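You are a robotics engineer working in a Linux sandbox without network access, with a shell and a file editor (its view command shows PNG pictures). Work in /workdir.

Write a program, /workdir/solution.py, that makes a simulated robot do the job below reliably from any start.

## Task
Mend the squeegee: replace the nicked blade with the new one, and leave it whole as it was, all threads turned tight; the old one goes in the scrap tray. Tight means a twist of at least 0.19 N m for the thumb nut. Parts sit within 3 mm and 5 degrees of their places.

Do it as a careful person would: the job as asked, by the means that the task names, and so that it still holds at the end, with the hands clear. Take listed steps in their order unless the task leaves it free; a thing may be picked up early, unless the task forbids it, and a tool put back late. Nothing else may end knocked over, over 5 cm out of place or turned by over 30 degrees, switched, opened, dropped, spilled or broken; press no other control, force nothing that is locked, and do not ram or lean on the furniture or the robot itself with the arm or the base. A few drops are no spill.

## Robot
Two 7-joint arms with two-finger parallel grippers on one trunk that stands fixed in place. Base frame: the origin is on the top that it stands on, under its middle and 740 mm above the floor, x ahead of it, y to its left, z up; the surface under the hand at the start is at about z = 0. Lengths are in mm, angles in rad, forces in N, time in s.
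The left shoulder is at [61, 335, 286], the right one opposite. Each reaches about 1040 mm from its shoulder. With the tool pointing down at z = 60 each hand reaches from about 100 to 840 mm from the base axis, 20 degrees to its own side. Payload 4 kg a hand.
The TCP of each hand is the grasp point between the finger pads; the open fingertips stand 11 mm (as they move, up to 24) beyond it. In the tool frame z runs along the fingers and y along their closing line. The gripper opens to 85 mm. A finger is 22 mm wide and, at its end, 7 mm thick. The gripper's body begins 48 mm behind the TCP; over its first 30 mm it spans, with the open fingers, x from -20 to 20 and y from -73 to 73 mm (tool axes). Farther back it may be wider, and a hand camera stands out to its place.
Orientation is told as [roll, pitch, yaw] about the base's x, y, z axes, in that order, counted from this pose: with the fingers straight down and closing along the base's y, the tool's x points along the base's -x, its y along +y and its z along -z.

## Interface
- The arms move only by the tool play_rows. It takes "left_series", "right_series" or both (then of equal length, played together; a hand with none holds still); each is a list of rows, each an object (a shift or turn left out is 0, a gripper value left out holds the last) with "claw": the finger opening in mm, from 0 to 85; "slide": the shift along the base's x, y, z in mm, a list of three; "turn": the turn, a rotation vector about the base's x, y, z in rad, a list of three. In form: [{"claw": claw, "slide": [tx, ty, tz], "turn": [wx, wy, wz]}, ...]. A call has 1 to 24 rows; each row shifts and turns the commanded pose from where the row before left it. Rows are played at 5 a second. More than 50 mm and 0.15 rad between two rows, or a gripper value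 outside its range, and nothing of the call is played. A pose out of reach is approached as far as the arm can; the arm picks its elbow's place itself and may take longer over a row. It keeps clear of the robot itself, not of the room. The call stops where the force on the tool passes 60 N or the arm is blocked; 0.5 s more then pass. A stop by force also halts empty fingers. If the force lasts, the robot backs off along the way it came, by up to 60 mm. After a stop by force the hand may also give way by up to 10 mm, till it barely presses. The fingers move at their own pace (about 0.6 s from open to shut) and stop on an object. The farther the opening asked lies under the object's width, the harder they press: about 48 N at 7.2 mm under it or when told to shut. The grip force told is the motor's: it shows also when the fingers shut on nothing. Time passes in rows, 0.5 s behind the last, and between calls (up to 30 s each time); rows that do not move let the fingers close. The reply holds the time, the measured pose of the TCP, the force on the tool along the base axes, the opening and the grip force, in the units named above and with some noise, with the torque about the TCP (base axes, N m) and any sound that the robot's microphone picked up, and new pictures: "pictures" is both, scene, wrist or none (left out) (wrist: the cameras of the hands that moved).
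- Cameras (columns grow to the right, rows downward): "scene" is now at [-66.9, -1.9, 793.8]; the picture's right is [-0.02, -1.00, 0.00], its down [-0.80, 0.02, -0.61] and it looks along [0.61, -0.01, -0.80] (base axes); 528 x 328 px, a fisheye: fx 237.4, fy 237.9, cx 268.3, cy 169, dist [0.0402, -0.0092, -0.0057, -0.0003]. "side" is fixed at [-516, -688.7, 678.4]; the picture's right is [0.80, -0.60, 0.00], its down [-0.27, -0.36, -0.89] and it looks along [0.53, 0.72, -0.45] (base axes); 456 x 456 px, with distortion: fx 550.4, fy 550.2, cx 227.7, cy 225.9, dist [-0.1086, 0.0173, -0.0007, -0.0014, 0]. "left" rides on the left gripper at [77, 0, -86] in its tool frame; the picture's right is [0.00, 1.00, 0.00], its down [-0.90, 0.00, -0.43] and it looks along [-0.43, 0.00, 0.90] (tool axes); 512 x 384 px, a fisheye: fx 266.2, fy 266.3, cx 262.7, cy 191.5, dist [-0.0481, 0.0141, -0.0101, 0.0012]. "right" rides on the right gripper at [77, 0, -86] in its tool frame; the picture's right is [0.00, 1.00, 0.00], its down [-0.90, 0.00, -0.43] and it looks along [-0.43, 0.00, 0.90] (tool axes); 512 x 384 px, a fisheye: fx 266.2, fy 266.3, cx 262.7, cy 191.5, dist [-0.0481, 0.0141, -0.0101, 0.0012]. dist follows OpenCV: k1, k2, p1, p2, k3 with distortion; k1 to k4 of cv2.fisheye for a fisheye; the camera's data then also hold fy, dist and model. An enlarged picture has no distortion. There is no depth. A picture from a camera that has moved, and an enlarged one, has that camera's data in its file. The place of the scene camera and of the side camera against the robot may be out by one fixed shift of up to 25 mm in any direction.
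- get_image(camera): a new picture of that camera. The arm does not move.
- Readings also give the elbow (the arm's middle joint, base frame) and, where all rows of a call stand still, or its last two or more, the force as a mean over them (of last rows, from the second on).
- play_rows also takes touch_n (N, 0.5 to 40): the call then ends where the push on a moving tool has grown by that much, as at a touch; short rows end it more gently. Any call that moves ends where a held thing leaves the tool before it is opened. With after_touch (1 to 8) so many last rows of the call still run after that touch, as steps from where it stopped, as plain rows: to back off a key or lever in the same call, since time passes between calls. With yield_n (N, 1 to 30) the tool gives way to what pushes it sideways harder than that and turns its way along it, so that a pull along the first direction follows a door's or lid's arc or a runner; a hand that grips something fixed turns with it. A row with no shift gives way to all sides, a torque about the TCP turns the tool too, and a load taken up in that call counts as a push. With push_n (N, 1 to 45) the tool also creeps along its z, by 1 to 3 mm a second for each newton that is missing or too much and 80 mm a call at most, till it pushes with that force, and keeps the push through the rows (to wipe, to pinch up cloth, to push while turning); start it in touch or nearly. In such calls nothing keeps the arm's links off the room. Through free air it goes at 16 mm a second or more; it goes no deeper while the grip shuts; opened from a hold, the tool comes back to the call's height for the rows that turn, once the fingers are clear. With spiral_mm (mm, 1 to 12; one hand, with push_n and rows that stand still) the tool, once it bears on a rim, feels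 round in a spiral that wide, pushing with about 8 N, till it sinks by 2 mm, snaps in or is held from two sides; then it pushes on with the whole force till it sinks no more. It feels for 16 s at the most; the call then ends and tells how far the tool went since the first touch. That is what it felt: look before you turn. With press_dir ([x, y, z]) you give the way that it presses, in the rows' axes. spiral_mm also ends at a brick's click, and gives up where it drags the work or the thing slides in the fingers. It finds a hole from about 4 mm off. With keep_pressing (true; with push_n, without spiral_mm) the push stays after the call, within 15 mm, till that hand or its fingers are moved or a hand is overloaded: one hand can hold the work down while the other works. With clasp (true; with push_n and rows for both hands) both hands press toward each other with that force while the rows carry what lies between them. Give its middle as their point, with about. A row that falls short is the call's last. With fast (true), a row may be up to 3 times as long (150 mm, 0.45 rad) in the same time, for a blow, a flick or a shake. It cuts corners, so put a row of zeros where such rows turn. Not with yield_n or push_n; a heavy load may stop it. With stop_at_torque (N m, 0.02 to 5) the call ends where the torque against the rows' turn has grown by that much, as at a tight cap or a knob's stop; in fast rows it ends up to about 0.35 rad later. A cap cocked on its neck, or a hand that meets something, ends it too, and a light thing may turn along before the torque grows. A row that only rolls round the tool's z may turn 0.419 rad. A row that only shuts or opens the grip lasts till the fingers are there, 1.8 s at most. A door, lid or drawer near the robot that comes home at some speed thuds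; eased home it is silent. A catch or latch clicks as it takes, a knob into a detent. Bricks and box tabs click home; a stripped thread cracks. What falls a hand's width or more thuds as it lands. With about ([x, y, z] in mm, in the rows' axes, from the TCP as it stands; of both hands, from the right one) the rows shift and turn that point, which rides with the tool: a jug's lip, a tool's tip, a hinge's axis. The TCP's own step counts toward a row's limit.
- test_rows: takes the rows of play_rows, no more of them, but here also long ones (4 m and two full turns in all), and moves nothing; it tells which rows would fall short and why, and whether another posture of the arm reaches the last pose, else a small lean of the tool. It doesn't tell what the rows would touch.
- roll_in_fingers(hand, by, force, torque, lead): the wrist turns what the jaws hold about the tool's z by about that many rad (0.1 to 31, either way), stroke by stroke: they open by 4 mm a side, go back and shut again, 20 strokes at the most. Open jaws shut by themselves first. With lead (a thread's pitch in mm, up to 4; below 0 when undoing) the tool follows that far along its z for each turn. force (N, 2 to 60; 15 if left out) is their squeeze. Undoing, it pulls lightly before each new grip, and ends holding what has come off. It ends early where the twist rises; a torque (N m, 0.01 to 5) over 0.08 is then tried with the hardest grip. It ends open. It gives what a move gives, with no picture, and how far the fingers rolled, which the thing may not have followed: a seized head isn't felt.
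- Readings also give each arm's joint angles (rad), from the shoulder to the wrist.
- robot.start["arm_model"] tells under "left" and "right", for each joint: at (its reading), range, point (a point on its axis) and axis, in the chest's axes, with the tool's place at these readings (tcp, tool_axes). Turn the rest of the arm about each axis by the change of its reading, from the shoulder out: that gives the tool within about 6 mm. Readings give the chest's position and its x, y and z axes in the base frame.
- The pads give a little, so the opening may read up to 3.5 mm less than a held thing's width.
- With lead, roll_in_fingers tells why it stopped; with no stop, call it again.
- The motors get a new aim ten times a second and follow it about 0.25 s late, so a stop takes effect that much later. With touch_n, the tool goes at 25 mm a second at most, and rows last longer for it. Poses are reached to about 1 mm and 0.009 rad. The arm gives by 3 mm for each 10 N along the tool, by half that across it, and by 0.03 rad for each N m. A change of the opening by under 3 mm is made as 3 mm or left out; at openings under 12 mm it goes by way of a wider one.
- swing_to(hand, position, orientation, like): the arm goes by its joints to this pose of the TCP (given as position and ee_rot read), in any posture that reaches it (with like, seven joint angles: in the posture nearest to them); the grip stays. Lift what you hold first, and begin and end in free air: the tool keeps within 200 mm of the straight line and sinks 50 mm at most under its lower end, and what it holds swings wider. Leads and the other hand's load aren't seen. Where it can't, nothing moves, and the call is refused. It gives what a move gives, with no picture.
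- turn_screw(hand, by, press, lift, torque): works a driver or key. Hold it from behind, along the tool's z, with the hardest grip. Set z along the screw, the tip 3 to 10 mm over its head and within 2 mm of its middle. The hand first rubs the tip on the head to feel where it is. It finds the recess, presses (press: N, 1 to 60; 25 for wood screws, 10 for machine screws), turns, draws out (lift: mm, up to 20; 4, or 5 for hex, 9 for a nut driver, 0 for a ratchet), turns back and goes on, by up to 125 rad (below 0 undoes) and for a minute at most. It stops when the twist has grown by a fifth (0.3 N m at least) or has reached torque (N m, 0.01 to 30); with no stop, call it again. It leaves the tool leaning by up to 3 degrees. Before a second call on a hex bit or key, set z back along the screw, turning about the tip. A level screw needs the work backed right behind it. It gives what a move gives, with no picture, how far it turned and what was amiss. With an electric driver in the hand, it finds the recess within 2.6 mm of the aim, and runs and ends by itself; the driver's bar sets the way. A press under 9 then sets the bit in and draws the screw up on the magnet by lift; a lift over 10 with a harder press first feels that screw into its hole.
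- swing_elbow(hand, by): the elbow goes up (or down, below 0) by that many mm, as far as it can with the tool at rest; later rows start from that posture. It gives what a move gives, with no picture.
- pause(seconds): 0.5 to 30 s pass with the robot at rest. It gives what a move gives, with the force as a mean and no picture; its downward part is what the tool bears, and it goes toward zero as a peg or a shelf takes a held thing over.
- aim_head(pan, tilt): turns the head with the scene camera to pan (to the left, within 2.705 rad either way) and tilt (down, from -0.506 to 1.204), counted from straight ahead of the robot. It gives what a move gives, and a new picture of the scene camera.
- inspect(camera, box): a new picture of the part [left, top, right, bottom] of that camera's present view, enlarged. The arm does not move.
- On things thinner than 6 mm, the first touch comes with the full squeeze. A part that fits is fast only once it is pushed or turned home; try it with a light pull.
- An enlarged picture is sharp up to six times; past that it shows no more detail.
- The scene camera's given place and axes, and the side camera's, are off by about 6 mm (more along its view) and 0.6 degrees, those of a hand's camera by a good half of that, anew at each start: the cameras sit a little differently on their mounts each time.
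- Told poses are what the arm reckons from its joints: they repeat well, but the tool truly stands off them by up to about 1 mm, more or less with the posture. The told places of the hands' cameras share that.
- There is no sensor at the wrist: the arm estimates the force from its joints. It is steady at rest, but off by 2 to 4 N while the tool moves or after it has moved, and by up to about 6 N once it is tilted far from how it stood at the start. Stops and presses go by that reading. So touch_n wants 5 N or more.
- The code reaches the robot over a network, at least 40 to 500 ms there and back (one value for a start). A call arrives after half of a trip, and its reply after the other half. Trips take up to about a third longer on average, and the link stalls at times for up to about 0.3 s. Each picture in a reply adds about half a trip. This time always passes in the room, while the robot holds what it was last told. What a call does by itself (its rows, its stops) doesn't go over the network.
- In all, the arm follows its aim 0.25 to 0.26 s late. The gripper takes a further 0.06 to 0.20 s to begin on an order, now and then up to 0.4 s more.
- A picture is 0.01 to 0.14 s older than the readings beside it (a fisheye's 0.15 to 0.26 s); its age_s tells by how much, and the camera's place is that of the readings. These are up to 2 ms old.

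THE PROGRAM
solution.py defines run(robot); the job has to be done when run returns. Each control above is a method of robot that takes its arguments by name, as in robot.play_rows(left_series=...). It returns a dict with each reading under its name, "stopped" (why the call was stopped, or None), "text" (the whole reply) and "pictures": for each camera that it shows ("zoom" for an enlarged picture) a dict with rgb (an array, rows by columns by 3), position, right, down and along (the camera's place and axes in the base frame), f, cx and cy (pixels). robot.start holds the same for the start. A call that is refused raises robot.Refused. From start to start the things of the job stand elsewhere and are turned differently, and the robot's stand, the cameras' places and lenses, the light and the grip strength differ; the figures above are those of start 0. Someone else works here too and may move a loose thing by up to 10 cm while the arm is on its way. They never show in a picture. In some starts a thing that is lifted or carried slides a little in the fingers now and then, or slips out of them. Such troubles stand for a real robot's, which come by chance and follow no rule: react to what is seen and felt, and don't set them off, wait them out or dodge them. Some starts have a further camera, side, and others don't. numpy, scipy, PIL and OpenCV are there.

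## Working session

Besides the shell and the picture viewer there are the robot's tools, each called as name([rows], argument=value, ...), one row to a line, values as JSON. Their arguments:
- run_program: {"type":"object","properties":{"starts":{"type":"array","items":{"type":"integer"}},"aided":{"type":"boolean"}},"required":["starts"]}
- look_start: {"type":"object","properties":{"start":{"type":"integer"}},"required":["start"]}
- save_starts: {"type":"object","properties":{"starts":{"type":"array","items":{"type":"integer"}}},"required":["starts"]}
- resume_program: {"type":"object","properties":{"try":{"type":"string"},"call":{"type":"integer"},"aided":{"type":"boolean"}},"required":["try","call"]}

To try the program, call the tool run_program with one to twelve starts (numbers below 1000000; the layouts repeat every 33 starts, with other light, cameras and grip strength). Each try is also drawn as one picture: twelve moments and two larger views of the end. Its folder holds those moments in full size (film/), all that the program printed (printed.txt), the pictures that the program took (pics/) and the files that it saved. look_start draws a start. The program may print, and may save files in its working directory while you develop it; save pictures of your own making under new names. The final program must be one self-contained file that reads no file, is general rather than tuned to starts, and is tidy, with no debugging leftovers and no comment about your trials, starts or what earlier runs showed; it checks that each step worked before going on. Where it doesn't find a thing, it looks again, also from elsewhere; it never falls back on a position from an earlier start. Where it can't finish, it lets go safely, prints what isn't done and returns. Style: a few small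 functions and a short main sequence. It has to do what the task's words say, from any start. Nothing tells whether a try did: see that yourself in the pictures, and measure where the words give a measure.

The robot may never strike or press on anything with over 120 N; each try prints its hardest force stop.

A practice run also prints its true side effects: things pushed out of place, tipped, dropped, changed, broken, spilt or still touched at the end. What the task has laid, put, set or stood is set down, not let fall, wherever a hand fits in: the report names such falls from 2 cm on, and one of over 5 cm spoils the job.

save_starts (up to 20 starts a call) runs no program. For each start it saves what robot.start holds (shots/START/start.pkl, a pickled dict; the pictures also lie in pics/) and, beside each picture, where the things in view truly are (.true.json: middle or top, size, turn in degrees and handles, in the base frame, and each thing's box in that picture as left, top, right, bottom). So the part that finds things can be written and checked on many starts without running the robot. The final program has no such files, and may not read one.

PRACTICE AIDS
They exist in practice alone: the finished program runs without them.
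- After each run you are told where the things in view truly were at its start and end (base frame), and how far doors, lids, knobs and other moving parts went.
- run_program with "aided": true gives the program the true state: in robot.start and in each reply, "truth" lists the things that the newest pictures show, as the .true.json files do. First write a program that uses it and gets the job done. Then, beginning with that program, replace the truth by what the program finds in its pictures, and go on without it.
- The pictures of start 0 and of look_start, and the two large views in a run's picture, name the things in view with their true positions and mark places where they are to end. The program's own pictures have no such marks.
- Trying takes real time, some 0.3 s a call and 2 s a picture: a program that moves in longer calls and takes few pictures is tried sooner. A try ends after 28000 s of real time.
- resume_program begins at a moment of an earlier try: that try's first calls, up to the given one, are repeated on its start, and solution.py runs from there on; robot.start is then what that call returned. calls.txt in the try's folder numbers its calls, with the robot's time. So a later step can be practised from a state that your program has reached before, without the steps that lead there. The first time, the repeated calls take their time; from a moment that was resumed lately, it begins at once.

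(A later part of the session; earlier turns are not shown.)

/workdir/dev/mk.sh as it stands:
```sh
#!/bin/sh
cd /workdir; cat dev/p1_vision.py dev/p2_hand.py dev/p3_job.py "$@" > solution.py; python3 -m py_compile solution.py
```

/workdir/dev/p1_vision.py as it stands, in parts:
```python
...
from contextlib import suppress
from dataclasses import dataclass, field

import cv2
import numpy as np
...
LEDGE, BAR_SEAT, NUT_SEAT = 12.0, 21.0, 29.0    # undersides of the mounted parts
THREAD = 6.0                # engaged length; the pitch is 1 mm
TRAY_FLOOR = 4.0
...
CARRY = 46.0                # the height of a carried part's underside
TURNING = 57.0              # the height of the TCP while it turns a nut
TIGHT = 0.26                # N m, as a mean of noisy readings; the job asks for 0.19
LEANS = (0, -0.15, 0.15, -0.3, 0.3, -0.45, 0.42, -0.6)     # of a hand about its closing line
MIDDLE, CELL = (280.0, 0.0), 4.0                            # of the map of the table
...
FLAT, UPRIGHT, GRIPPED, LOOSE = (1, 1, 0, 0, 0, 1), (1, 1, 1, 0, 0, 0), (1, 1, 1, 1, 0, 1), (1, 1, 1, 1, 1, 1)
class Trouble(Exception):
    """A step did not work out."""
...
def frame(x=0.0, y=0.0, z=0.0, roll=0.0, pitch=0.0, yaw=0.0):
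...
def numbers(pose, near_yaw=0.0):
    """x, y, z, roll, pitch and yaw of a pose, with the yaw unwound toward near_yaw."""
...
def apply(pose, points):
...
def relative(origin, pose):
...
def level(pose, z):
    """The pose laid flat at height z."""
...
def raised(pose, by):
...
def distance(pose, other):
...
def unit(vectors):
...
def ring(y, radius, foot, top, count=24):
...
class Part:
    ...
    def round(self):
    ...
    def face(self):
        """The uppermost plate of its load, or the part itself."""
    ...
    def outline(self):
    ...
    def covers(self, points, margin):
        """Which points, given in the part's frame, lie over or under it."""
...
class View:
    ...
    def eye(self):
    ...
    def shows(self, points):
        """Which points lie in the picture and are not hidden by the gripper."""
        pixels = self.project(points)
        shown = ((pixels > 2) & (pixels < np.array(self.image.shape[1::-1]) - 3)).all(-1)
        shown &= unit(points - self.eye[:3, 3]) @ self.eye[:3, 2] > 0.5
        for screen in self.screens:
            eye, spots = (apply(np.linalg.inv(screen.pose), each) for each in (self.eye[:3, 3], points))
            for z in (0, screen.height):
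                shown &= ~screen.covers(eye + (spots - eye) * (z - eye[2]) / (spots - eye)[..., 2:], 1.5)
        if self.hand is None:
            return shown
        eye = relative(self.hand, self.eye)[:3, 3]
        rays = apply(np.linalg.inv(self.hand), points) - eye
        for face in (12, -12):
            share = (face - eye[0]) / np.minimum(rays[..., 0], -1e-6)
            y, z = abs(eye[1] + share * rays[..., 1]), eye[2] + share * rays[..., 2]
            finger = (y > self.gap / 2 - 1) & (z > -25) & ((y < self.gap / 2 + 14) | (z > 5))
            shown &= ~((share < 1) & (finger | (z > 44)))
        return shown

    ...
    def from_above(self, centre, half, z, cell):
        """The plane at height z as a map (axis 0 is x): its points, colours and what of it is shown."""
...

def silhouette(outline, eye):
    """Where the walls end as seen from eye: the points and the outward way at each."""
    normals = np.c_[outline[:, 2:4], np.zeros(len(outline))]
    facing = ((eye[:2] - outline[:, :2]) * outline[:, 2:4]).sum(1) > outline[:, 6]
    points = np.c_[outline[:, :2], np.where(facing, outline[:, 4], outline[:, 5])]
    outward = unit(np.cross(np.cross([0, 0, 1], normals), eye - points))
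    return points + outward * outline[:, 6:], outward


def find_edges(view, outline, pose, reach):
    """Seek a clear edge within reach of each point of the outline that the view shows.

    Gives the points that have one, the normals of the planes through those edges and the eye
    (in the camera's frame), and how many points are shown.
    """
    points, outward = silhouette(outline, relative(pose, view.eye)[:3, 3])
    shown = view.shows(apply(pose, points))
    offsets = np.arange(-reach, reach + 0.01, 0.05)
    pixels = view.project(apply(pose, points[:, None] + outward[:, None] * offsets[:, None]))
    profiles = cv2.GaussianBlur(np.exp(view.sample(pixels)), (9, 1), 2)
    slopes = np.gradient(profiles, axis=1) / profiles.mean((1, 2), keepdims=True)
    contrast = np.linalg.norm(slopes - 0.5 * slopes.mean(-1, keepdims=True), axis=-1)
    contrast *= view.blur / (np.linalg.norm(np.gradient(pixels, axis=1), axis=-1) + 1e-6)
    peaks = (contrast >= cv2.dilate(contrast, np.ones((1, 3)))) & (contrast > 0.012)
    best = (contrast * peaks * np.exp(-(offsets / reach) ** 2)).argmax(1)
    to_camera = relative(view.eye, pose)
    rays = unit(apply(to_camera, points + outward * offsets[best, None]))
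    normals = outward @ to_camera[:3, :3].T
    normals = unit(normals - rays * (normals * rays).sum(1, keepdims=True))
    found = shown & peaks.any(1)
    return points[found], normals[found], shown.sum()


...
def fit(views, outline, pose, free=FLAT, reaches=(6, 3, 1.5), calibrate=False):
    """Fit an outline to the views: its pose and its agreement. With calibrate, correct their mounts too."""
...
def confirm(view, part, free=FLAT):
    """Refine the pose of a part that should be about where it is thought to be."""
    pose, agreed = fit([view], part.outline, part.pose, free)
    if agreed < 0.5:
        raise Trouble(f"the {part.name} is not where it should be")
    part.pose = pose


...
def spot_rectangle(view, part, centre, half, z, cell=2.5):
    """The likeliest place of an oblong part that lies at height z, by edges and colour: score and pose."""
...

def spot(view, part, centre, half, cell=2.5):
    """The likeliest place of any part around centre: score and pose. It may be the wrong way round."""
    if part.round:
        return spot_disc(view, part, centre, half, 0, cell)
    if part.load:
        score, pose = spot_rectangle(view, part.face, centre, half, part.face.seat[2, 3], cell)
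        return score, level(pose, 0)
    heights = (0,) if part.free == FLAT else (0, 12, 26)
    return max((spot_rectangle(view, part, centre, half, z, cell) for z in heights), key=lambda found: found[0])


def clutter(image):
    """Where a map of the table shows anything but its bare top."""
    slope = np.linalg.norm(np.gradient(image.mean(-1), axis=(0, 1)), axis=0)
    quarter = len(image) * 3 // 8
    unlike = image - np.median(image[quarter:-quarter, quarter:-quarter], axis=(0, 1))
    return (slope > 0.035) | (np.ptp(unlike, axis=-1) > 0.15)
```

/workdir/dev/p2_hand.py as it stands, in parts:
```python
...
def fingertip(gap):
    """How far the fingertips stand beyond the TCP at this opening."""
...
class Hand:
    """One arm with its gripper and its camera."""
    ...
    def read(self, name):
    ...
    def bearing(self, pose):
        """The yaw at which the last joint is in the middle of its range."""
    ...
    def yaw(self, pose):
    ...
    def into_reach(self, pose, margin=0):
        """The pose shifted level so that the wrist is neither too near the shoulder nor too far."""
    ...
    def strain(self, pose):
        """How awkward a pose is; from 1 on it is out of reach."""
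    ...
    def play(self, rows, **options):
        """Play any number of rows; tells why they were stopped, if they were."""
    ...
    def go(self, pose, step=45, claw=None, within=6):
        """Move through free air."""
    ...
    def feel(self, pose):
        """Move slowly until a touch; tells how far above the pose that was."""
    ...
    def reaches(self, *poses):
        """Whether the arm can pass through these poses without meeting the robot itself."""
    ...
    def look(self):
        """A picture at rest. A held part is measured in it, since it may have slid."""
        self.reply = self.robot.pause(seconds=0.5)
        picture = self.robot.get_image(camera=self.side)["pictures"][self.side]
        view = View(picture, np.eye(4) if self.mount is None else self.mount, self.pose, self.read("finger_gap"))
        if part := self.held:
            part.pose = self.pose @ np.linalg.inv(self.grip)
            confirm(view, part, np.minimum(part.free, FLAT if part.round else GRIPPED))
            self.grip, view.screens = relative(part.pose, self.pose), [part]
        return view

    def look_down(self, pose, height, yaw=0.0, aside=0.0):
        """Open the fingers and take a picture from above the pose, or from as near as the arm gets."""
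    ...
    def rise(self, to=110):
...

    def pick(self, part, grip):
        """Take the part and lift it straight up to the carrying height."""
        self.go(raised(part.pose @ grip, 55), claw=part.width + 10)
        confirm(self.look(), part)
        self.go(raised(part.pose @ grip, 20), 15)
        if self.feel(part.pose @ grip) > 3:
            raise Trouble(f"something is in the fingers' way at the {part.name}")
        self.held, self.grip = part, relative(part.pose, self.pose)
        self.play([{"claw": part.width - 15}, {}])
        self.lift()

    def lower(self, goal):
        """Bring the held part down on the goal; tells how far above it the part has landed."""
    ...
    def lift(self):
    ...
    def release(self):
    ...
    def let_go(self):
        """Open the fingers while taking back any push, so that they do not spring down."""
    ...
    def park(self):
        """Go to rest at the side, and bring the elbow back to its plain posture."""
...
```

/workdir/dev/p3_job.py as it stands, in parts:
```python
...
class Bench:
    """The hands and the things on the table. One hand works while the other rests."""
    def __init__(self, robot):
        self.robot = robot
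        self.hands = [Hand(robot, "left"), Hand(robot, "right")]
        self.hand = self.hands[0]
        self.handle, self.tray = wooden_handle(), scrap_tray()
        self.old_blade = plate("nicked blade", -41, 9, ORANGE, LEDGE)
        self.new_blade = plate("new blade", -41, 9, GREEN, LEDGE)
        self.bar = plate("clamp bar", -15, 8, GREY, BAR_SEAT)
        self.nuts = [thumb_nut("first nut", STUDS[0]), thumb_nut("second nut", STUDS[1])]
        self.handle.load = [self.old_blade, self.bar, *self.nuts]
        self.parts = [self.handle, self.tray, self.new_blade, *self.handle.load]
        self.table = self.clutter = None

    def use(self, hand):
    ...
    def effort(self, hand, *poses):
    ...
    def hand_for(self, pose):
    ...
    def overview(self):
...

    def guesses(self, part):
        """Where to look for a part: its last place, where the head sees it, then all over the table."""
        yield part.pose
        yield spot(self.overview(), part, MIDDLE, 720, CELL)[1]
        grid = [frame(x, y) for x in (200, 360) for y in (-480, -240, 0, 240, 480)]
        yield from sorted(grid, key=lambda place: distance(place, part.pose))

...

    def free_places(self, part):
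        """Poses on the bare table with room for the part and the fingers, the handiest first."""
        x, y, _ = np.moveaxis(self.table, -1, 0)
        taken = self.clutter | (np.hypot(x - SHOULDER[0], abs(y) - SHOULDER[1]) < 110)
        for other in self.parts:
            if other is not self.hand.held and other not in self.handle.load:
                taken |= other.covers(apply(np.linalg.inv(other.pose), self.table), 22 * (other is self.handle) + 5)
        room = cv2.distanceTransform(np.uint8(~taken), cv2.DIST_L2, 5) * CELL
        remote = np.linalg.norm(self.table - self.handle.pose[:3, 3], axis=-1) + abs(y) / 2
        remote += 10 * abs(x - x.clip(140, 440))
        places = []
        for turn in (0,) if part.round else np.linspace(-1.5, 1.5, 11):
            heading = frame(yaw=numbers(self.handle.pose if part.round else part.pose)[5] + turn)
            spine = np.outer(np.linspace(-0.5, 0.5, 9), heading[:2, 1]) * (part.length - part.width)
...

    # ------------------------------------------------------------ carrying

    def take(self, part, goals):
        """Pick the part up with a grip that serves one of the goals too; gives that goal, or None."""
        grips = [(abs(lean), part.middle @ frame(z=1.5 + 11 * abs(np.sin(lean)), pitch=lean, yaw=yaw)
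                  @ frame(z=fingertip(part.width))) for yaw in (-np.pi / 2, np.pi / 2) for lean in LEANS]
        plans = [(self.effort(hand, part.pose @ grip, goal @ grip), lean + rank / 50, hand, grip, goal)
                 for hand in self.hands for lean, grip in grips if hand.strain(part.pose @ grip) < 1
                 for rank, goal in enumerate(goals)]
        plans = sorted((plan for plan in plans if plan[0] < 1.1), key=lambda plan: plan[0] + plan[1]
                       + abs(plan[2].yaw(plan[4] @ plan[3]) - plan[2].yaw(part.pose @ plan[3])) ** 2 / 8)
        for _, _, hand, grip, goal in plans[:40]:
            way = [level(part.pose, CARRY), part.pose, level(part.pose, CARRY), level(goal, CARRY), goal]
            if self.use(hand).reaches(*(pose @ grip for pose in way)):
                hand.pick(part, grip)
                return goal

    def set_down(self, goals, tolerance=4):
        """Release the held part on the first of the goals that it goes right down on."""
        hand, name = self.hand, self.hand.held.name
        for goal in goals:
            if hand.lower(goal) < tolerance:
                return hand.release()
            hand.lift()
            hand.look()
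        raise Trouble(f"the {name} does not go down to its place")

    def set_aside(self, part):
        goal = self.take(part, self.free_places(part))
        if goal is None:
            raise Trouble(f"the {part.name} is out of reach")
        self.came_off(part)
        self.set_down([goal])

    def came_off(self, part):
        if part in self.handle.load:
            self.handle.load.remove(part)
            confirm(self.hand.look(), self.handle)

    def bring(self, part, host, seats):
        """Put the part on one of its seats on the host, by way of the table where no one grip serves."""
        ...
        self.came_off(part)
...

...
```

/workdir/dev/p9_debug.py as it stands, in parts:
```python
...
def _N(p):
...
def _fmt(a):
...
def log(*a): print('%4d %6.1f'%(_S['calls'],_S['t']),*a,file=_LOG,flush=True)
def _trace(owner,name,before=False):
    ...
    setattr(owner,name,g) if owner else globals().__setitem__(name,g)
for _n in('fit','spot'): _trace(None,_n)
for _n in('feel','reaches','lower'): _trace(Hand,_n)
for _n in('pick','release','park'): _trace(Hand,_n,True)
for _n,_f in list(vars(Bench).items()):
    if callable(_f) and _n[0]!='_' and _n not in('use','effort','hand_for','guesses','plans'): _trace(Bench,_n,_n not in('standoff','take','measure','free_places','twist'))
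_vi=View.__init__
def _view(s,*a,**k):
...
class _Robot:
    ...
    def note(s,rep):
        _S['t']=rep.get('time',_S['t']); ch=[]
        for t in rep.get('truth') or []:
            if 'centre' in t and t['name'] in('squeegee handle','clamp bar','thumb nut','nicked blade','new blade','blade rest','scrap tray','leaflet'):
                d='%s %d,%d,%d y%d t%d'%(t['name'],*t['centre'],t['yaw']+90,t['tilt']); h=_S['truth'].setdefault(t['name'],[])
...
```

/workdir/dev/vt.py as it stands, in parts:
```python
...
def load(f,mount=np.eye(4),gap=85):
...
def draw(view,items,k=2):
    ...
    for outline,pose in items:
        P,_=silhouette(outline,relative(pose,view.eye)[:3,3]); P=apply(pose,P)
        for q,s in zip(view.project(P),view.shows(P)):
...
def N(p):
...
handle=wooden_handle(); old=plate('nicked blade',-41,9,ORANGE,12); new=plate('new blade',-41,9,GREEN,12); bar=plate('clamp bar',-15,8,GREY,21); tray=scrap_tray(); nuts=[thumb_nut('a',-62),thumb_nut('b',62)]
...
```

View /workdir/v/m.png

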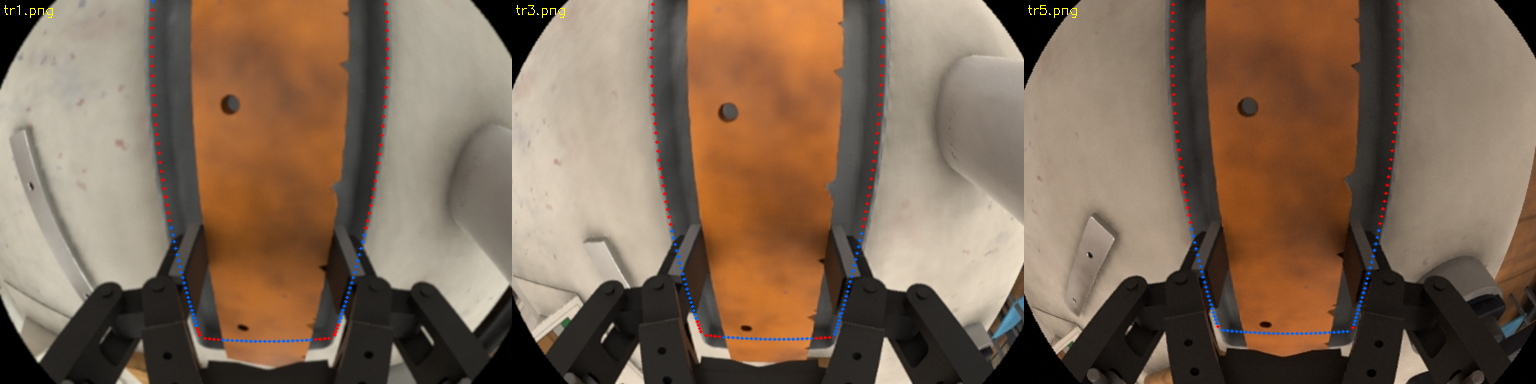

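```bash
cd /workdir/dev; python3 - <<'E'
s=open('p1_vision.py').read()
def sub(a,b,new):
    global s
    i=s.index(a); j=s.index(b,i); s=s[:i]+new+s[j:]
sub('def silhouette(','def find_edges(','''def silhouette(outline, eye):
    """Where the walls end as seen from eye: the points, and the ways along and outward at each."""
    facing = ((eye[:2] - outline[:, :2]) * outline[:, 2:4]).sum(1) > outline[:, 6]
    points = np.c_[outline[:, :2], np.where(facing, outline[:, 4], outline[:, 5])]
    along = outline[:, [3, 2, 2]] * (-1, 1, 0)
    outward = unit(np.cross(along, eye - points))
    return points + outward * outline[:, 6:], along, outward


''')
s=s.replace("points, outward = silhouette(outline, relative","points, along, outward = silhouette(outline, relative")
sub("    rays = unit(apply(to_camera, points + outward * offsets[best, None]))","    found = shown",
'''    rays = apply(to_camera, points + outward * offsets[best, None])
    normals = unit(np.cross(along @ to_camera[:3, :3].T, rays))
''')
open('p1_vision.py','w').write(s)
E
sed -i 's/P,_=silhouette/P,_,_=silhouette/' vt.py; python3 /tmp/t.py
cd ../runs; python3 - <<'E'
import re,glob,collections,numpy as np
R=collections.defaultdict(list)
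for f in glob.glob('018_start[0-5]/log.txt')+glob.glob('01[45]_start*/log.txt'):
    ctx=''
    for l in open(f):
        m=re.search(r'>> (pick \w+|came_off|bring|locate|set_down) (\w+ ?\w*)',l)
        if m: ctx=m[1].split()[0]+' '+m[2].replace('first','').replace('second','')
        m=re.search(r'fit \((v\d+)\)  \[.*?\] (\[.*?\])? -> .*,([\d.]+)\)',l)
        if m: R[ctx+(' held' if m[2] else '')].append(float(m[3]))
        m=re.search(r'fit \(v\d+,.*\(3,1.50\).*,([\d.]+)\)',l)
        if m and 'locate' in ctx: R[ctx].append(float(m[1]))
for k,v in sorted(R.items()): print(k,len(v),np.sort(v)[:6],np.median(v))
E
```

```text
1 v049 [-1.01 -0.14  0.    0.    0.    0.02] 0.49122807017543857
1 v057 [-0.96 -0.14  0.    0.    0.    0.04] 0.5254237288135594
3 v049 [ 0.58 -0.12  0.    0.    0.   -1.05] 0.29310344827586204
3 v057 [ 0.65 -0.14  0.    0.    0.   -1.04] 0.3620689655172414
3 v065 [ 0.61 -0.13  0.    0.    0.   -1.25] 0.3684210526315789
5 v054 [ 1.36 -0.99  0.    0.    0.   -0.04] 0.5151515151515151
5 v062 [ 0.7  -0.06  0.    0.    0.   -0.02] 0.5
5 v070 [ 0.95 -0.07  0.    0.    0.   -1.08] 0.35185185185185186
came_off  nut 23 [0.42 0.61 0.61 0.65 0.73 0.77] 0.86
came_off  nut held 15 [0.77 0.79 0.79 0.8  0.82 0.83] 0.85
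came_off clamp bar 11 [0.67 0.7  0.71 0.84 0.84 0.85] 0.85
came_off clamp bar held 7 [0.85 0.92 0.93 0.93 0.94 0.95] 0.93
came_off new blade 4 [0.74 0.86 0.87 0.98] 0.865
came_off new blade held 2 [0.98 0.99] 0.985
came_off nicked blade 19 [0. 0. 0. 0. 0. 0.] 0.62
came_off nicked blade held 15 [0.74 0.92 0.93 0.93 0.94 0.94] 0.94
locate  nut 7 [0.32 0.98 0.99 0.99 0.99 0.99] 0.99
locate clamp bar 3 [0.89 0.92 0.93] 0.92
locate handle 73 [0.69 0.71 0.73 0.73 0.75 0.75] 0.96
locate handle left 7 [0.86 0.96 0.96 0.96 0.97 0.97] 0.96
locate handle right 7 [0.91 0.96 0.96 0.97 0.98 0.98] 0.97
locate new blade 10 [0.95 0.97 0.98 0.98 0.98 0.98] 0.98
locate nicked blade 6 [0.72 0.94 0.96 0.97 0.97 0.98] 0.965
locate scrap tray 19 [0.76 0.77 0.78 0.79 0.79 0.81] 0.82
pick  nut 19 [0.93 0.94 0.96 0.96 0.97 0.97] 0.98
pick clamp bar 9 [0.68 0.74 0.77 0.78 0.84 0.84] 0.84
pick new blade 3 [0.98 0.98 1.  ] 0.98
pick nicked blade 12 [0.74 0.85 0.87 0.88 0.89 0.91] 0.92
```

```bash
cat > /tmp/t2.py <<'E'
import sys,re; sys.path.insert(0,'/workdir/dev')
from vt import *
def P(t): 
    n=np.array(t.split(),float); n[3:]=np.radians(n[3:]); return frame(*n)
for s in (0,1,2,3,4,5,6,8):
    L=[l for l in open(f'/workdir/runs/018_start{s}/log.txt') if 'fit' in l or '>>' in l]
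    k=0
    for i,l in enumerate(L):
        if re.search('>> came_off .* nut',l) and 'fit' in L[i+1] and k<2:
            v=re.search(r'v\d+',L[i+1])[0]; view=load(f'/workdir/runs/018_start{s}/{v}.pkl')
            nuts[k].pose=P(re.search(r'-> \(\[(.*?)\]',L[i+1])[1]); view.screens=[nuts[k]]
            handle.load=[old,bar]+nuts[k+1:]
            handle.pose=P(re.search(r'\[(.*?)\]',L[i+2])[1])
            p,a=fit([view],handle.outline,handle.pose); q,b=fit([view],handle.outline,handle.pose,GRIPPED)
            print(s,v,'%.2f'%a,N(q)-N(handle.pose),'%.2f'%b,'lift %.1f'%((q@nuts[k].seat)[2,3]-29)); k+=1
E
python3 /tmp/t2.py
```

```text
0 v026 0.80 [ 0.51  0.39  0.99  0.51  0.   -0.2 ] 0.94 lift 0.4
1 v026 0.92 [ 0.92  0.15  0.29  0.31 -0.   -0.23] 0.94 lift -0.0
1 v035 0.91 [ 1.33  0.49  0.98 -0.65  0.    0.56] 0.93 lift 0.3
2 v026 0.82 [-0.69 -0.06  1.6   0.84 -0.    0.18] 0.88 lift 0.7
2 v035 0.96 [ 0.46 -1.29 -0.04  0.06 -0.    0.4 ] 0.96 lift 0.0
3 v026 0.74 [-0.24  0.59  1.1   0.35  0.   -0.32] 0.96 lift 0.7
3 v035 0.82 [-0.49  0.87  2.   -1.11 -0.   -0.14] 0.90 lift 0.8
4 v026 0.89 [ 0.4  -0.07  1.31  0.92 -0.   -0.17] 0.91 lift 0.3
4 v035 0.93 [ 0.72 -1.49  1.32 -1.09  0.    0.63] 0.94 lift 0.1
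5 v031 0.85 [ 0.03  0.83  0.69  0.24  0.   -0.15] 0.94 lift 0.4
5 v040 0.79 [ 0.24  0.69  1.9  -0.5  -0.    0.32] 0.93 lift 1.4
6 v026 0.45 [-1.01 -2.49  7.83 -2.93 -0.   -0.18] 0.81 lift 11.0
8 v026 0.52 [-0.51 -1.86  7.69 -2.79 -0.   -0.08] 0.89 lift 10.7
```

```bash
cd /workdir/dev; cp p3_job.py p3_old.py; python3 - <<'E'
def edit(f):
    global s,name; name=f; s=open(f).read()
def save(): open(name,'w').write(s)
def sub(a,b,new):
    global s
    i=s.index(a); j=s.index(b,i) if b else len(s); s=s[:i]+new+s[j:]
def rep(a,b):
    global s
    assert s.count(a)==1,(a,s.count(a)); s=s.replace(a,b)

edit('p1_vision.py')
rep("""                shown &= ~screen.covers(eye + (spots - eye) * (z - eye[2]) / (spots - eye)[..., 2:], 1.5)
""","""                crossings = eye + (spots - eye) * (z - eye[2]) / (spots - eye)[..., 2:]
                shown &= ~screen.covers(crossings, 1.5) | (spots[..., 2] > z + 2)
""")
rep("fit([view], part.outline, part.pose, free)","fit([view], part.outline, part.pose, np.minimum(part.free, free))")
sub('def spot(view','def clutter','''def spot(view, part, centre, half, cell=2.5):
    """The likeliest places of any part around centre, the best first: scores and poses, either way round."""
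    if part.load:
        score, pose = spot_rectangle(view, part.face, centre, half, part.face.seat[2, 3], cell)
        return [(score, level(pose, 0))]
    seek, heights = spot_disc if part.round else spot_rectangle, (0,) if part.free == FLAT else (0, 13, 28)
    return sorted((seek(view, part, centre, half, z, cell) for z in heights), key=lambda found: -found[0])


''')
save()

edit('p2_hand.py')
rep("confirm(view, part, np.minimum(part.free, FLAT if part.round else GRIPPED))","confirm(view, part, FLAT if part.round else GRIPPED)")
rep("if self.feel(part.pose @ grip) > 3:","if self.feel(part.pose @ grip) > part.height / 2:")
save()

edit('p3_job.py')
rep("""        self.parts = [self.handle, self.tray, self.new_blade, *self.handle.load]
        self.table = self.clutter = None
""","""        self.parts = [self.new_blade, *self.handle.load]
        self.table = self.clutter = None
        self.setbacks = 0       # in the present step
""")
sub("    def guesses(self","    def free_places",'''    def look_for(self, part, *stance):
        view = self.hand.look_down(*stance)
        view.screens = [other for other in self.parts if other is not part and other not in part.load]
        return view

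    def lookouts(self, part):
        """Where to look for a part: at its last place, where the head sees it, then all over the table."""
        yield part.pose
        yield spot(self.overview(), part, MIDDLE, 720, CELL)[0][1]
        grid = [frame(x, y) for x in (180, 360) for y in (-480, -240, 0, 240, 480)]
        yield from sorted(grid, key=lambda place: distance(place, part.pose))

    def sightings(self, part, hand):
        """Measure the part as if it had not moved, then wherever something like it is spotted."""
        self.use(hand or self.hand_for(part.pose))
        yield self.measure(part, part.pose)
        for place in self.lookouts(part):
            self.use(hand or self.hand_for(place))
            for score, pose in spot(self.look_for(part, place, 250), part, place[:2, 3], part.length / 2 + 140):
                yield self.measure(part, pose) if score > 0.25 else (0,)

    def measure(self, part, guess):
        """Fit the part to close views, which also calibrate a new camera: agreement, pose and mount."""
        calibrate = self.hand.mount is None
        stances = [(-2.2, -50), (-0.8, 0), (0.8, 0), (2.2, 50)] if calibrate else [(-0.8, 0), (0.8, 0)]
        views = [self.look_for(part, guess @ part.face.middle, 90 + part.length / 4, *each) for each in stances]
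        fits = []
        for free in {tuple(np.minimum(part.free, GRIPPED)), part.free}:
            for way in (guess, guess @ part.face.half_turn):
                pose, agreed = fit(views, part.outline, way, free, (12, 8, 5, 3, 1.5), calibrate)
                plain = 0.02 * pose[:3, 0] @ part.pose[:3, 0] * (not calibrate) - 0.12 * (free == LOOSE)
                fits.append((agreed + plain, pose, views[0].mount))
        return max(fits, key=lambda found: found[0])

    def locate(self, part, hand=None):
        """Find the part's pose. The longer the search, the less the best sighting has to agree."""
        best = (0,)
        for count, sighting in enumerate(self.sightings(part, hand)):
            best = max(best, sighting, key=lambda found: found[0])
            if best[0] > max(0.77 - 0.05 * count, 0.55):
                _, pose, mount = best
                part.pose = pose if pose[2, 2] < np.cos(0.02) else level(pose, pose[2, 3])
                for each in part.load:
                    each.pose = part.pose @ each.seat
                if self.hand.mount is None:
                    self.hand.mount = mount
                return
        raise Trouble(f"the {part.name} is nowhere to be seen")

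    def find(self, part):
        """Locate a part; tells whether it sits on the studs."""
        if part in self.handle.load:
            self.locate(self.handle)
            self.handle.load.remove(part)
        self.locate(part)
        x, y, z = relative(self.handle.pose @ part.seat, part.pose)[:3, 3]
        if np.hypot(x, y) < 3 and z < (THREAD + 1.6 if part.round else 4):
            self.handle.load.append(part)
        return part in self.handle.load

    def survey(self):
        """Find the things, calibrate the hands' cameras and map the bare table."""
        for hand in self.hands:
            hand.rise(345)
            hand.park()
        head, things = self.overview(), (self.handle, self.tray, self.new_blade)
        for part in things:
            part.pose = spot(head, part, MIDDLE, 720, CELL)[0][1]
        glimpses = np.array([(part.pose @ part.face.middle)[:3, 3] for part in things])
        for hand in self.hands:
            self.locate(self.handle, hand)
        self.locate(self.tray)
        self.locate(self.new_blade)
        errors = glimpses - [(part.pose @ part.face.middle)[:3, 3] for part in things]
        points, image, _ = head.from_above(MIDDLE, 640, 0, CELL)
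        self.table, self.clutter = points - np.median(errors, axis=0).clip(-35, 35) * (1, 1, 0), clutter(image)
        return True

''')
rep("for other in self.parts:\n            if other is not self.hand.held","for other in (self.handle, self.tray, *self.parts):\n            if other is not self.hand.held")
sub("    # ------------------------------------------------------------ carrying",None,'''    # ------------------------------------------------------------ carrying

    def grips(self, part):
        """The hand's poses on the part, with their leans. Each setback shifts them, in case of an obstacle."""
        place = frame(yaw=self.setbacks) if part.round else part.middle @ frame(y=40 * np.sin(2.1 * self.setbacks))
        return [(abs(lean), place @ frame(z=1.5 + 11 * abs(np.sin(lean)), pitch=lean, yaw=yaw)
                 @ frame(z=fingertip(part.width))) for yaw in (-np.pi / 2, np.pi / 2) for lean in LEANS]

    def take(self, part, goals):
        """Pick the part up with a grip that serves one of the goals too; gives that goal, or None."""
        plans = [(self.effort(hand, part.pose @ grip, goal @ grip), lean + rank / 50, hand, grip, goal)
                 for hand in self.hands for lean, grip in self.grips(part) if hand.strain(part.pose @ grip) < 1
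                 for rank, goal in enumerate(goals)]
        plans = sorted((plan for plan in plans if plan[0] < 1.1), key=lambda plan: plan[0] + plan[1]
                       + abs(plan[2].yaw(plan[4] @ plan[3]) - plan[2].yaw(part.pose @ plan[3])) ** 2 / 8)
        for _, _, hand, grip, goal in plans[:40]:
            way = [level(part.pose, CARRY), part.pose, level(part.pose, CARRY), level(goal, CARRY), goal]
            if self.use(hand).reaches(*(pose @ grip for pose in way)):
                hand.grasp(part, grip)
                self.lift_off(part)
                return goal

    def lift_off(self, part):
        """Lift the grasped part; where the handle comes up with it, put both back."""
        hand, mounted, start = self.hand, part in self.handle.load, self.hand.aim.copy()
        if mounted:
            self.handle.load.remove(part)
        hand.lift()
        if mounted and fit([hand.look()], self.handle.outline, self.handle.pose, GRIPPED)[0][2, 3] > 5:
            hand.feel(start)
            hand.release()
            self.handle.load.append(part)
            raise Trouble(f"the {part.name} has not come off")

    def set_down(self, goals, tolerance=4):
        """Release the held part on the first of the goals that it goes right down on."""
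        hand, name = self.hand, self.hand.held.name
        for goal in goals:
            if hand.lower(goal) < tolerance:
                return hand.release()
            hand.lift()
            hand.look()
        raise Trouble(f"the {name} does not go down to its place")

    def set_aside(self, part):
        goal = self.take(part, self.free_places(part))
        if goal is None:
            raise Trouble(f"the {part.name} is out of reach")
        self.set_down([goal])

    def bring(self, part, host, seats):
        """Put the part on one of its seats on the host; where no one grip serves, only put it handier."""
        hand_goal = self.take(part, [host.pose @ seat for seat in seats])
        if hand_goal is None:
            return self.set_aside(part)
        seat, hand = relative(host.pose, hand_goal), self.hand
        if host is self.handle:
            beside = level(host.pose, CARRY) @ frame(-40) @ frame(yaw=numbers(seat)[5]) @ hand.grip
            hand.go(hand.into_reach(beside, 10), 15, within=40)
            confirm(hand.look(), host)
        around = [frame(), *(frame(*point[:2]) for point in ring(0, 1.3, 0, 0, 4))]
        self.set_down([host.pose @ seat @ shift for shift in around], 1.5 if part.round else 4)

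    # ------------------------------------------------------------ screwing

    def swing_room(self, nut):
        """The widest swing of the hand round a nut that keeps clear of the robot: its middle and its width."""
        over = frame(*nut.pose[:2, 3], TURNING)
        for width, shift in product((4.4, 3.2, 2.0, 1.0), (0, -0.4, 0.4, -1, 1, -1.6, 1.6)):
            middle = over @ frame(yaw=self.hand.bearing(over) + shift)
            swing = [middle @ frame(yaw=yaw) for yaw in np.linspace(-0.5, 0.5, 12) * (width + 0.4)]
            if abs(shift) + width / 2 < 2.7 and self.hand.reaches(*swing):
                return middle, width
        raise Trouble(f"there is no room to turn the {nut.name}")

    def straddle(self, nut, stance):
        """Bring the fingers down round a nut on its stud, and feel that it is there."""
        hand = self.hand
        hand.go(raised(stance, 22), claw=36)
        if hand.feel(stance) > 3 or hand.play([{"claw": 20}]) or not 22 < hand.read("finger_gap") < 29:
            raise Trouble(f"the fingers do not get hold of the {nut.name}")

    def run_nut(self, nut, turns, claw):
        """Turn a nut stroke by stroke, pressing down so that the squeegee does not turn along."""
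        hand, (middle, width) = self.hand, self.swing_room(nut)
        strokes = int(abs(turns) * 2 * np.pi / width) + 1
        sweep = turns * 2 * np.pi / strokes
        stance = middle @ frame(yaw=-sweep / 2)
        rows = [{"claw": claw}, *[{"turn": [0, 0, sweep / 11]}] * 11,
                {"claw": 36}, *[{"turn": [0, 0, -sweep / 11]}] * 11]
        self.straddle(nut, stance)
        for _ in range(strokes):
            if hand.play(rows, push_n=11, stop_at_torque=0.9) or hand.read("finger_gap") < 30:
                raise Trouble(f"the hand was stopped while turning the {nut.name}")
            if distance(hand.pose, stance) > 1.5:
                hand.go(stance)
        hand.rise()

    def twist_tight(self, nut):
        """Give the nut short turns with the hardest grip till it resists; tells the torque that they took."""
        hand, (stance, _), torques = self.hand, self.swing_room(nut), []
        self.straddle(nut, stance)
        while len(torques) < 4 or (len(torques) < 10 and np.mean(torques[-4:]) < TIGHT):
            hand.play([{"claw": 10}, {}, {"turn": [0, 0, -0.2]}], push_n=15)
            loaded = hand.read("wrist_torque")[2]
            hand.let_go()
            torques.append(loaded - hand.read("wrist_torque")[2])
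            hand.go(stance)
        hand.rise()
        print(f"The {nut.name} resists with {np.mean(torques[-4:]):.2f} N m.")
        return np.mean(torques[-4:])

    # ------------------------------------------------------------ the steps
    # Each looks how things stand, does what comes next, and tells whether its aim is reached.

    def take_off(self, part):
        if self.find(part) and part.round:
            engaged = NUT_SEAT + THREAD - part.pose[2, 3]
            self.run_nut(part, np.clip(engaged + 1, 0, THREAD) + 0.7, claw=10)
            self.locate(part)
            if part.pose[2, 3] < NUT_SEAT + THREAD - 1.2:
                raise Trouble(f"the {part.name} is still on its thread")
        self.set_aside(part)
        return True

    def scrap(self, part):
        self.find(part)
        self.locate(self.tray)
        corners = apply(relative(self.tray.pose, part.pose), [*product((part.front, part.back), (-110, 110), (0,))])
        if self.tray.covers(corners, 3).all() and corners[:, 2].max() < TRAY_FLOOR + 8:
            return True
        seat = raised(np.linalg.inv(part.middle), TRAY_FLOOR)
        self.bring(part, self.tray, [seat, seat @ part.half_turn])
        return False

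    def mount(self, part):
        if self.find(part):
            return True
        self.locate(self.handle)
        seat = raised(part.seat, THREAD * part.round)
        self.bring(part, self.handle, [seat] if part is self.new_blade else [seat, seat @ part.half_turn])
        return False

    def tighten(self, nut):
        """Run the nut down with a light grip, which slips once it is home, then twist it tight."""
        if self.mount(nut):
            standoff = nut.pose[2, 3] - NUT_SEAT
            if standoff < 1.5 and self.twist_tight(nut) >= TIGHT:
                return True
            self.run_nut(nut, -np.clip(standoff + 1, 0, THREAD) - 0.5, claw=20)
        return False

    def recover(self):
        """Empty the hand without dropping anything, and take it out of the way."""
        hand, troubles = self.hand, (Trouble, self.robot.Refused)
        with suppress(*troubles):
            if hand.held:
                hand.lift()
                hand.held.pose = hand.pose @ np.linalg.inv(hand.grip)
                places = [place for place in self.free_places(hand.held) if hand.strain(place @ hand.grip) < 1]
                hand.lower([*places, level(hand.held.pose, 0)][0])
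        with suppress(*troubles):
            if hand.held:
                hand.feel(level(hand.pose @ np.linalg.inv(hand.grip), -2) @ hand.grip)
                hand.release()
            hand.let_go()
            hand.park()

    def achieve(self, step, *parts):
        self.setbacks = 0
        for _ in range(10):
            try:
                if step(*parts):
                    return True
            except (Trouble, self.robot.Refused) as trouble:
                print(f"Setback: {trouble}.")
                self.setbacks += 1
                self.recover()
        return False


def run(robot):
    bench = Bench(robot)
    steps = [(bench.survey,),
             *((bench.take_off, part) for part in (*bench.nuts, bench.bar)),
             (bench.scrap, bench.old_blade),
             *((bench.mount, part) for part in (bench.new_blade, bench.bar)),
             *((bench.tighten, nut) for nut in (*bench.nuts, bench.nuts[0]))]
    while steps and bench.achieve(*steps[0]):
        steps.pop(0)
    bench.recover()
    for step, *parts in steps:
        print("Not done:", step.__name__.replace("_", " "), *(part.name for part in parts))
''')
s=s.replace('hand_goal','goal')
save()
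edit('p1_vision.py'); rep("from dataclasses import dataclass, field\n","from dataclasses import dataclass, field\nfrom itertools import product\n"); save()
edit('p2_hand.py')
rep('''    def pick(self, part, grip):
        """Take the part and lift it straight up to the carrying height."""
''','''    def grasp(self, part, grip):
        """Check from close above that the part still lies there, and shut the fingers on it."""
''')
rep("""        self.play([{"claw": part.width - 15}, {}])
        self.lift()
""","""        self.play([{"claw": part.width - 15}, {}])
""")
save()
edit('p9_debug.py')
rep("for _n in('fit','spot'): _trace(None,_n)","""_trace(None,'spot')
_fit=fit
def fit(views,*a,**k):
    r=_fit(views,*a,**k)
    if len(views)==1: log('   fit',views[0].tag,_N(a[1]),'->',_fmt(r))
    return r""")
rep("('pick','release','park')","('grasp','release','park')")
sub("    if callable(_f) and _n[0]","_vi=View","""    if callable(_f) and _n[0]!='_' and _n not in('use','effort','hand_for','lookouts','sightings','look_for','grips','free_places','achieve'): _trace(Bench,_n,_n not in('find','take','measure','twist_tight','swing_room'))
_measure=Bench.measure
def _m(self,part,guess):
    n=_S['n']; before=part.pose; r=_measure(self,part,guess)
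    pickle.dump(dict(part=part.name,load=[p.name for p in part.load],guess=guess,before=before,views=range(n+1,_S['n']+1),result=r,truth=_S.get('now'),
        screens=[(p.name,p.pose) for p in self.parts if p is not part and p not in part.load]),open('m%03d.pkl'%(n+1),'wb'))
    return r
Bench.measure=_m
INJECT=0
_play=Hand.play; _grasp=Hand.grasp
def _g(self,part,grip):
    _grasp(self,part,grip); rng=_S.setdefault('rng',np.random.default_rng(int(abs(self.robot.start['pictures']['scene']['rgb'].sum()))))
    _S['drop']=rng.uniform(5,200 if part.round else 330) if rng.random()<INJECT else 1e9
def _p(self,rows,**o):
    if self.held and not o:
        for i,r in enumerate(rows):
            _S['drop']=_S.get('drop',1e9)-np.linalg.norm(r.get('slide',0))
            if _S['drop']<0:
                _S['drop']=1e9; log('!!! INJECT',self.held.name)
                rows=[*rows[:i],{**r,'claw':self.held.width+9},*rows[i+1:i+3],{}]
                if len(rows)>24: _play(self,rows[:-8]); rows=rows[-8:]
                break
    return _play(self,rows,**o)
Hand.play=_p; Hand.grasp=_g
""")
rep("_S['t']=rep.get('time',_S['t']); ch=[]","_S['t']=rep.get('time',_S['t']); ch=[]; _S['now']=rep.get('truth')")
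rep("t['name'] in('squeegee handle'","abs(t['centre'][1])<900 and t['name'] in('squeegee handle'")
save()
E
./mk.sh dev/p9_debug.py; cat > sumry.py <<'E'
import sys,re,glob
for d in sys.argv[1:]:
    L=open(d+'/log.txt').read().split('\n'); pr=open(d+'/printed.txt').read()
    out=[]
    for l in L:
        if '!!!' in l: out.append(l.split()[0]+':'+re.sub(r'TROUBLE \w+ (the )?','',l.split('!!! ')[1])[:60])
        elif 'EXTRA' in l and 'sound' in l: out.append(l.split()[0]+':'+l.split('{')[1][:50])
        elif 'Traceback' in l: out.append('TRACEBACK '+L[-2])
    print(d.split('/')[-1],L[-2][:11],'|',' '.join(re.findall(r'with ([\d.-]+) N m',pr)),'|','NOT DONE '+pr.split('Not done:')[1].strip() if 'Not done' in pr else 'done','|','; '.join(out))
E
```

```text
(no output)
```

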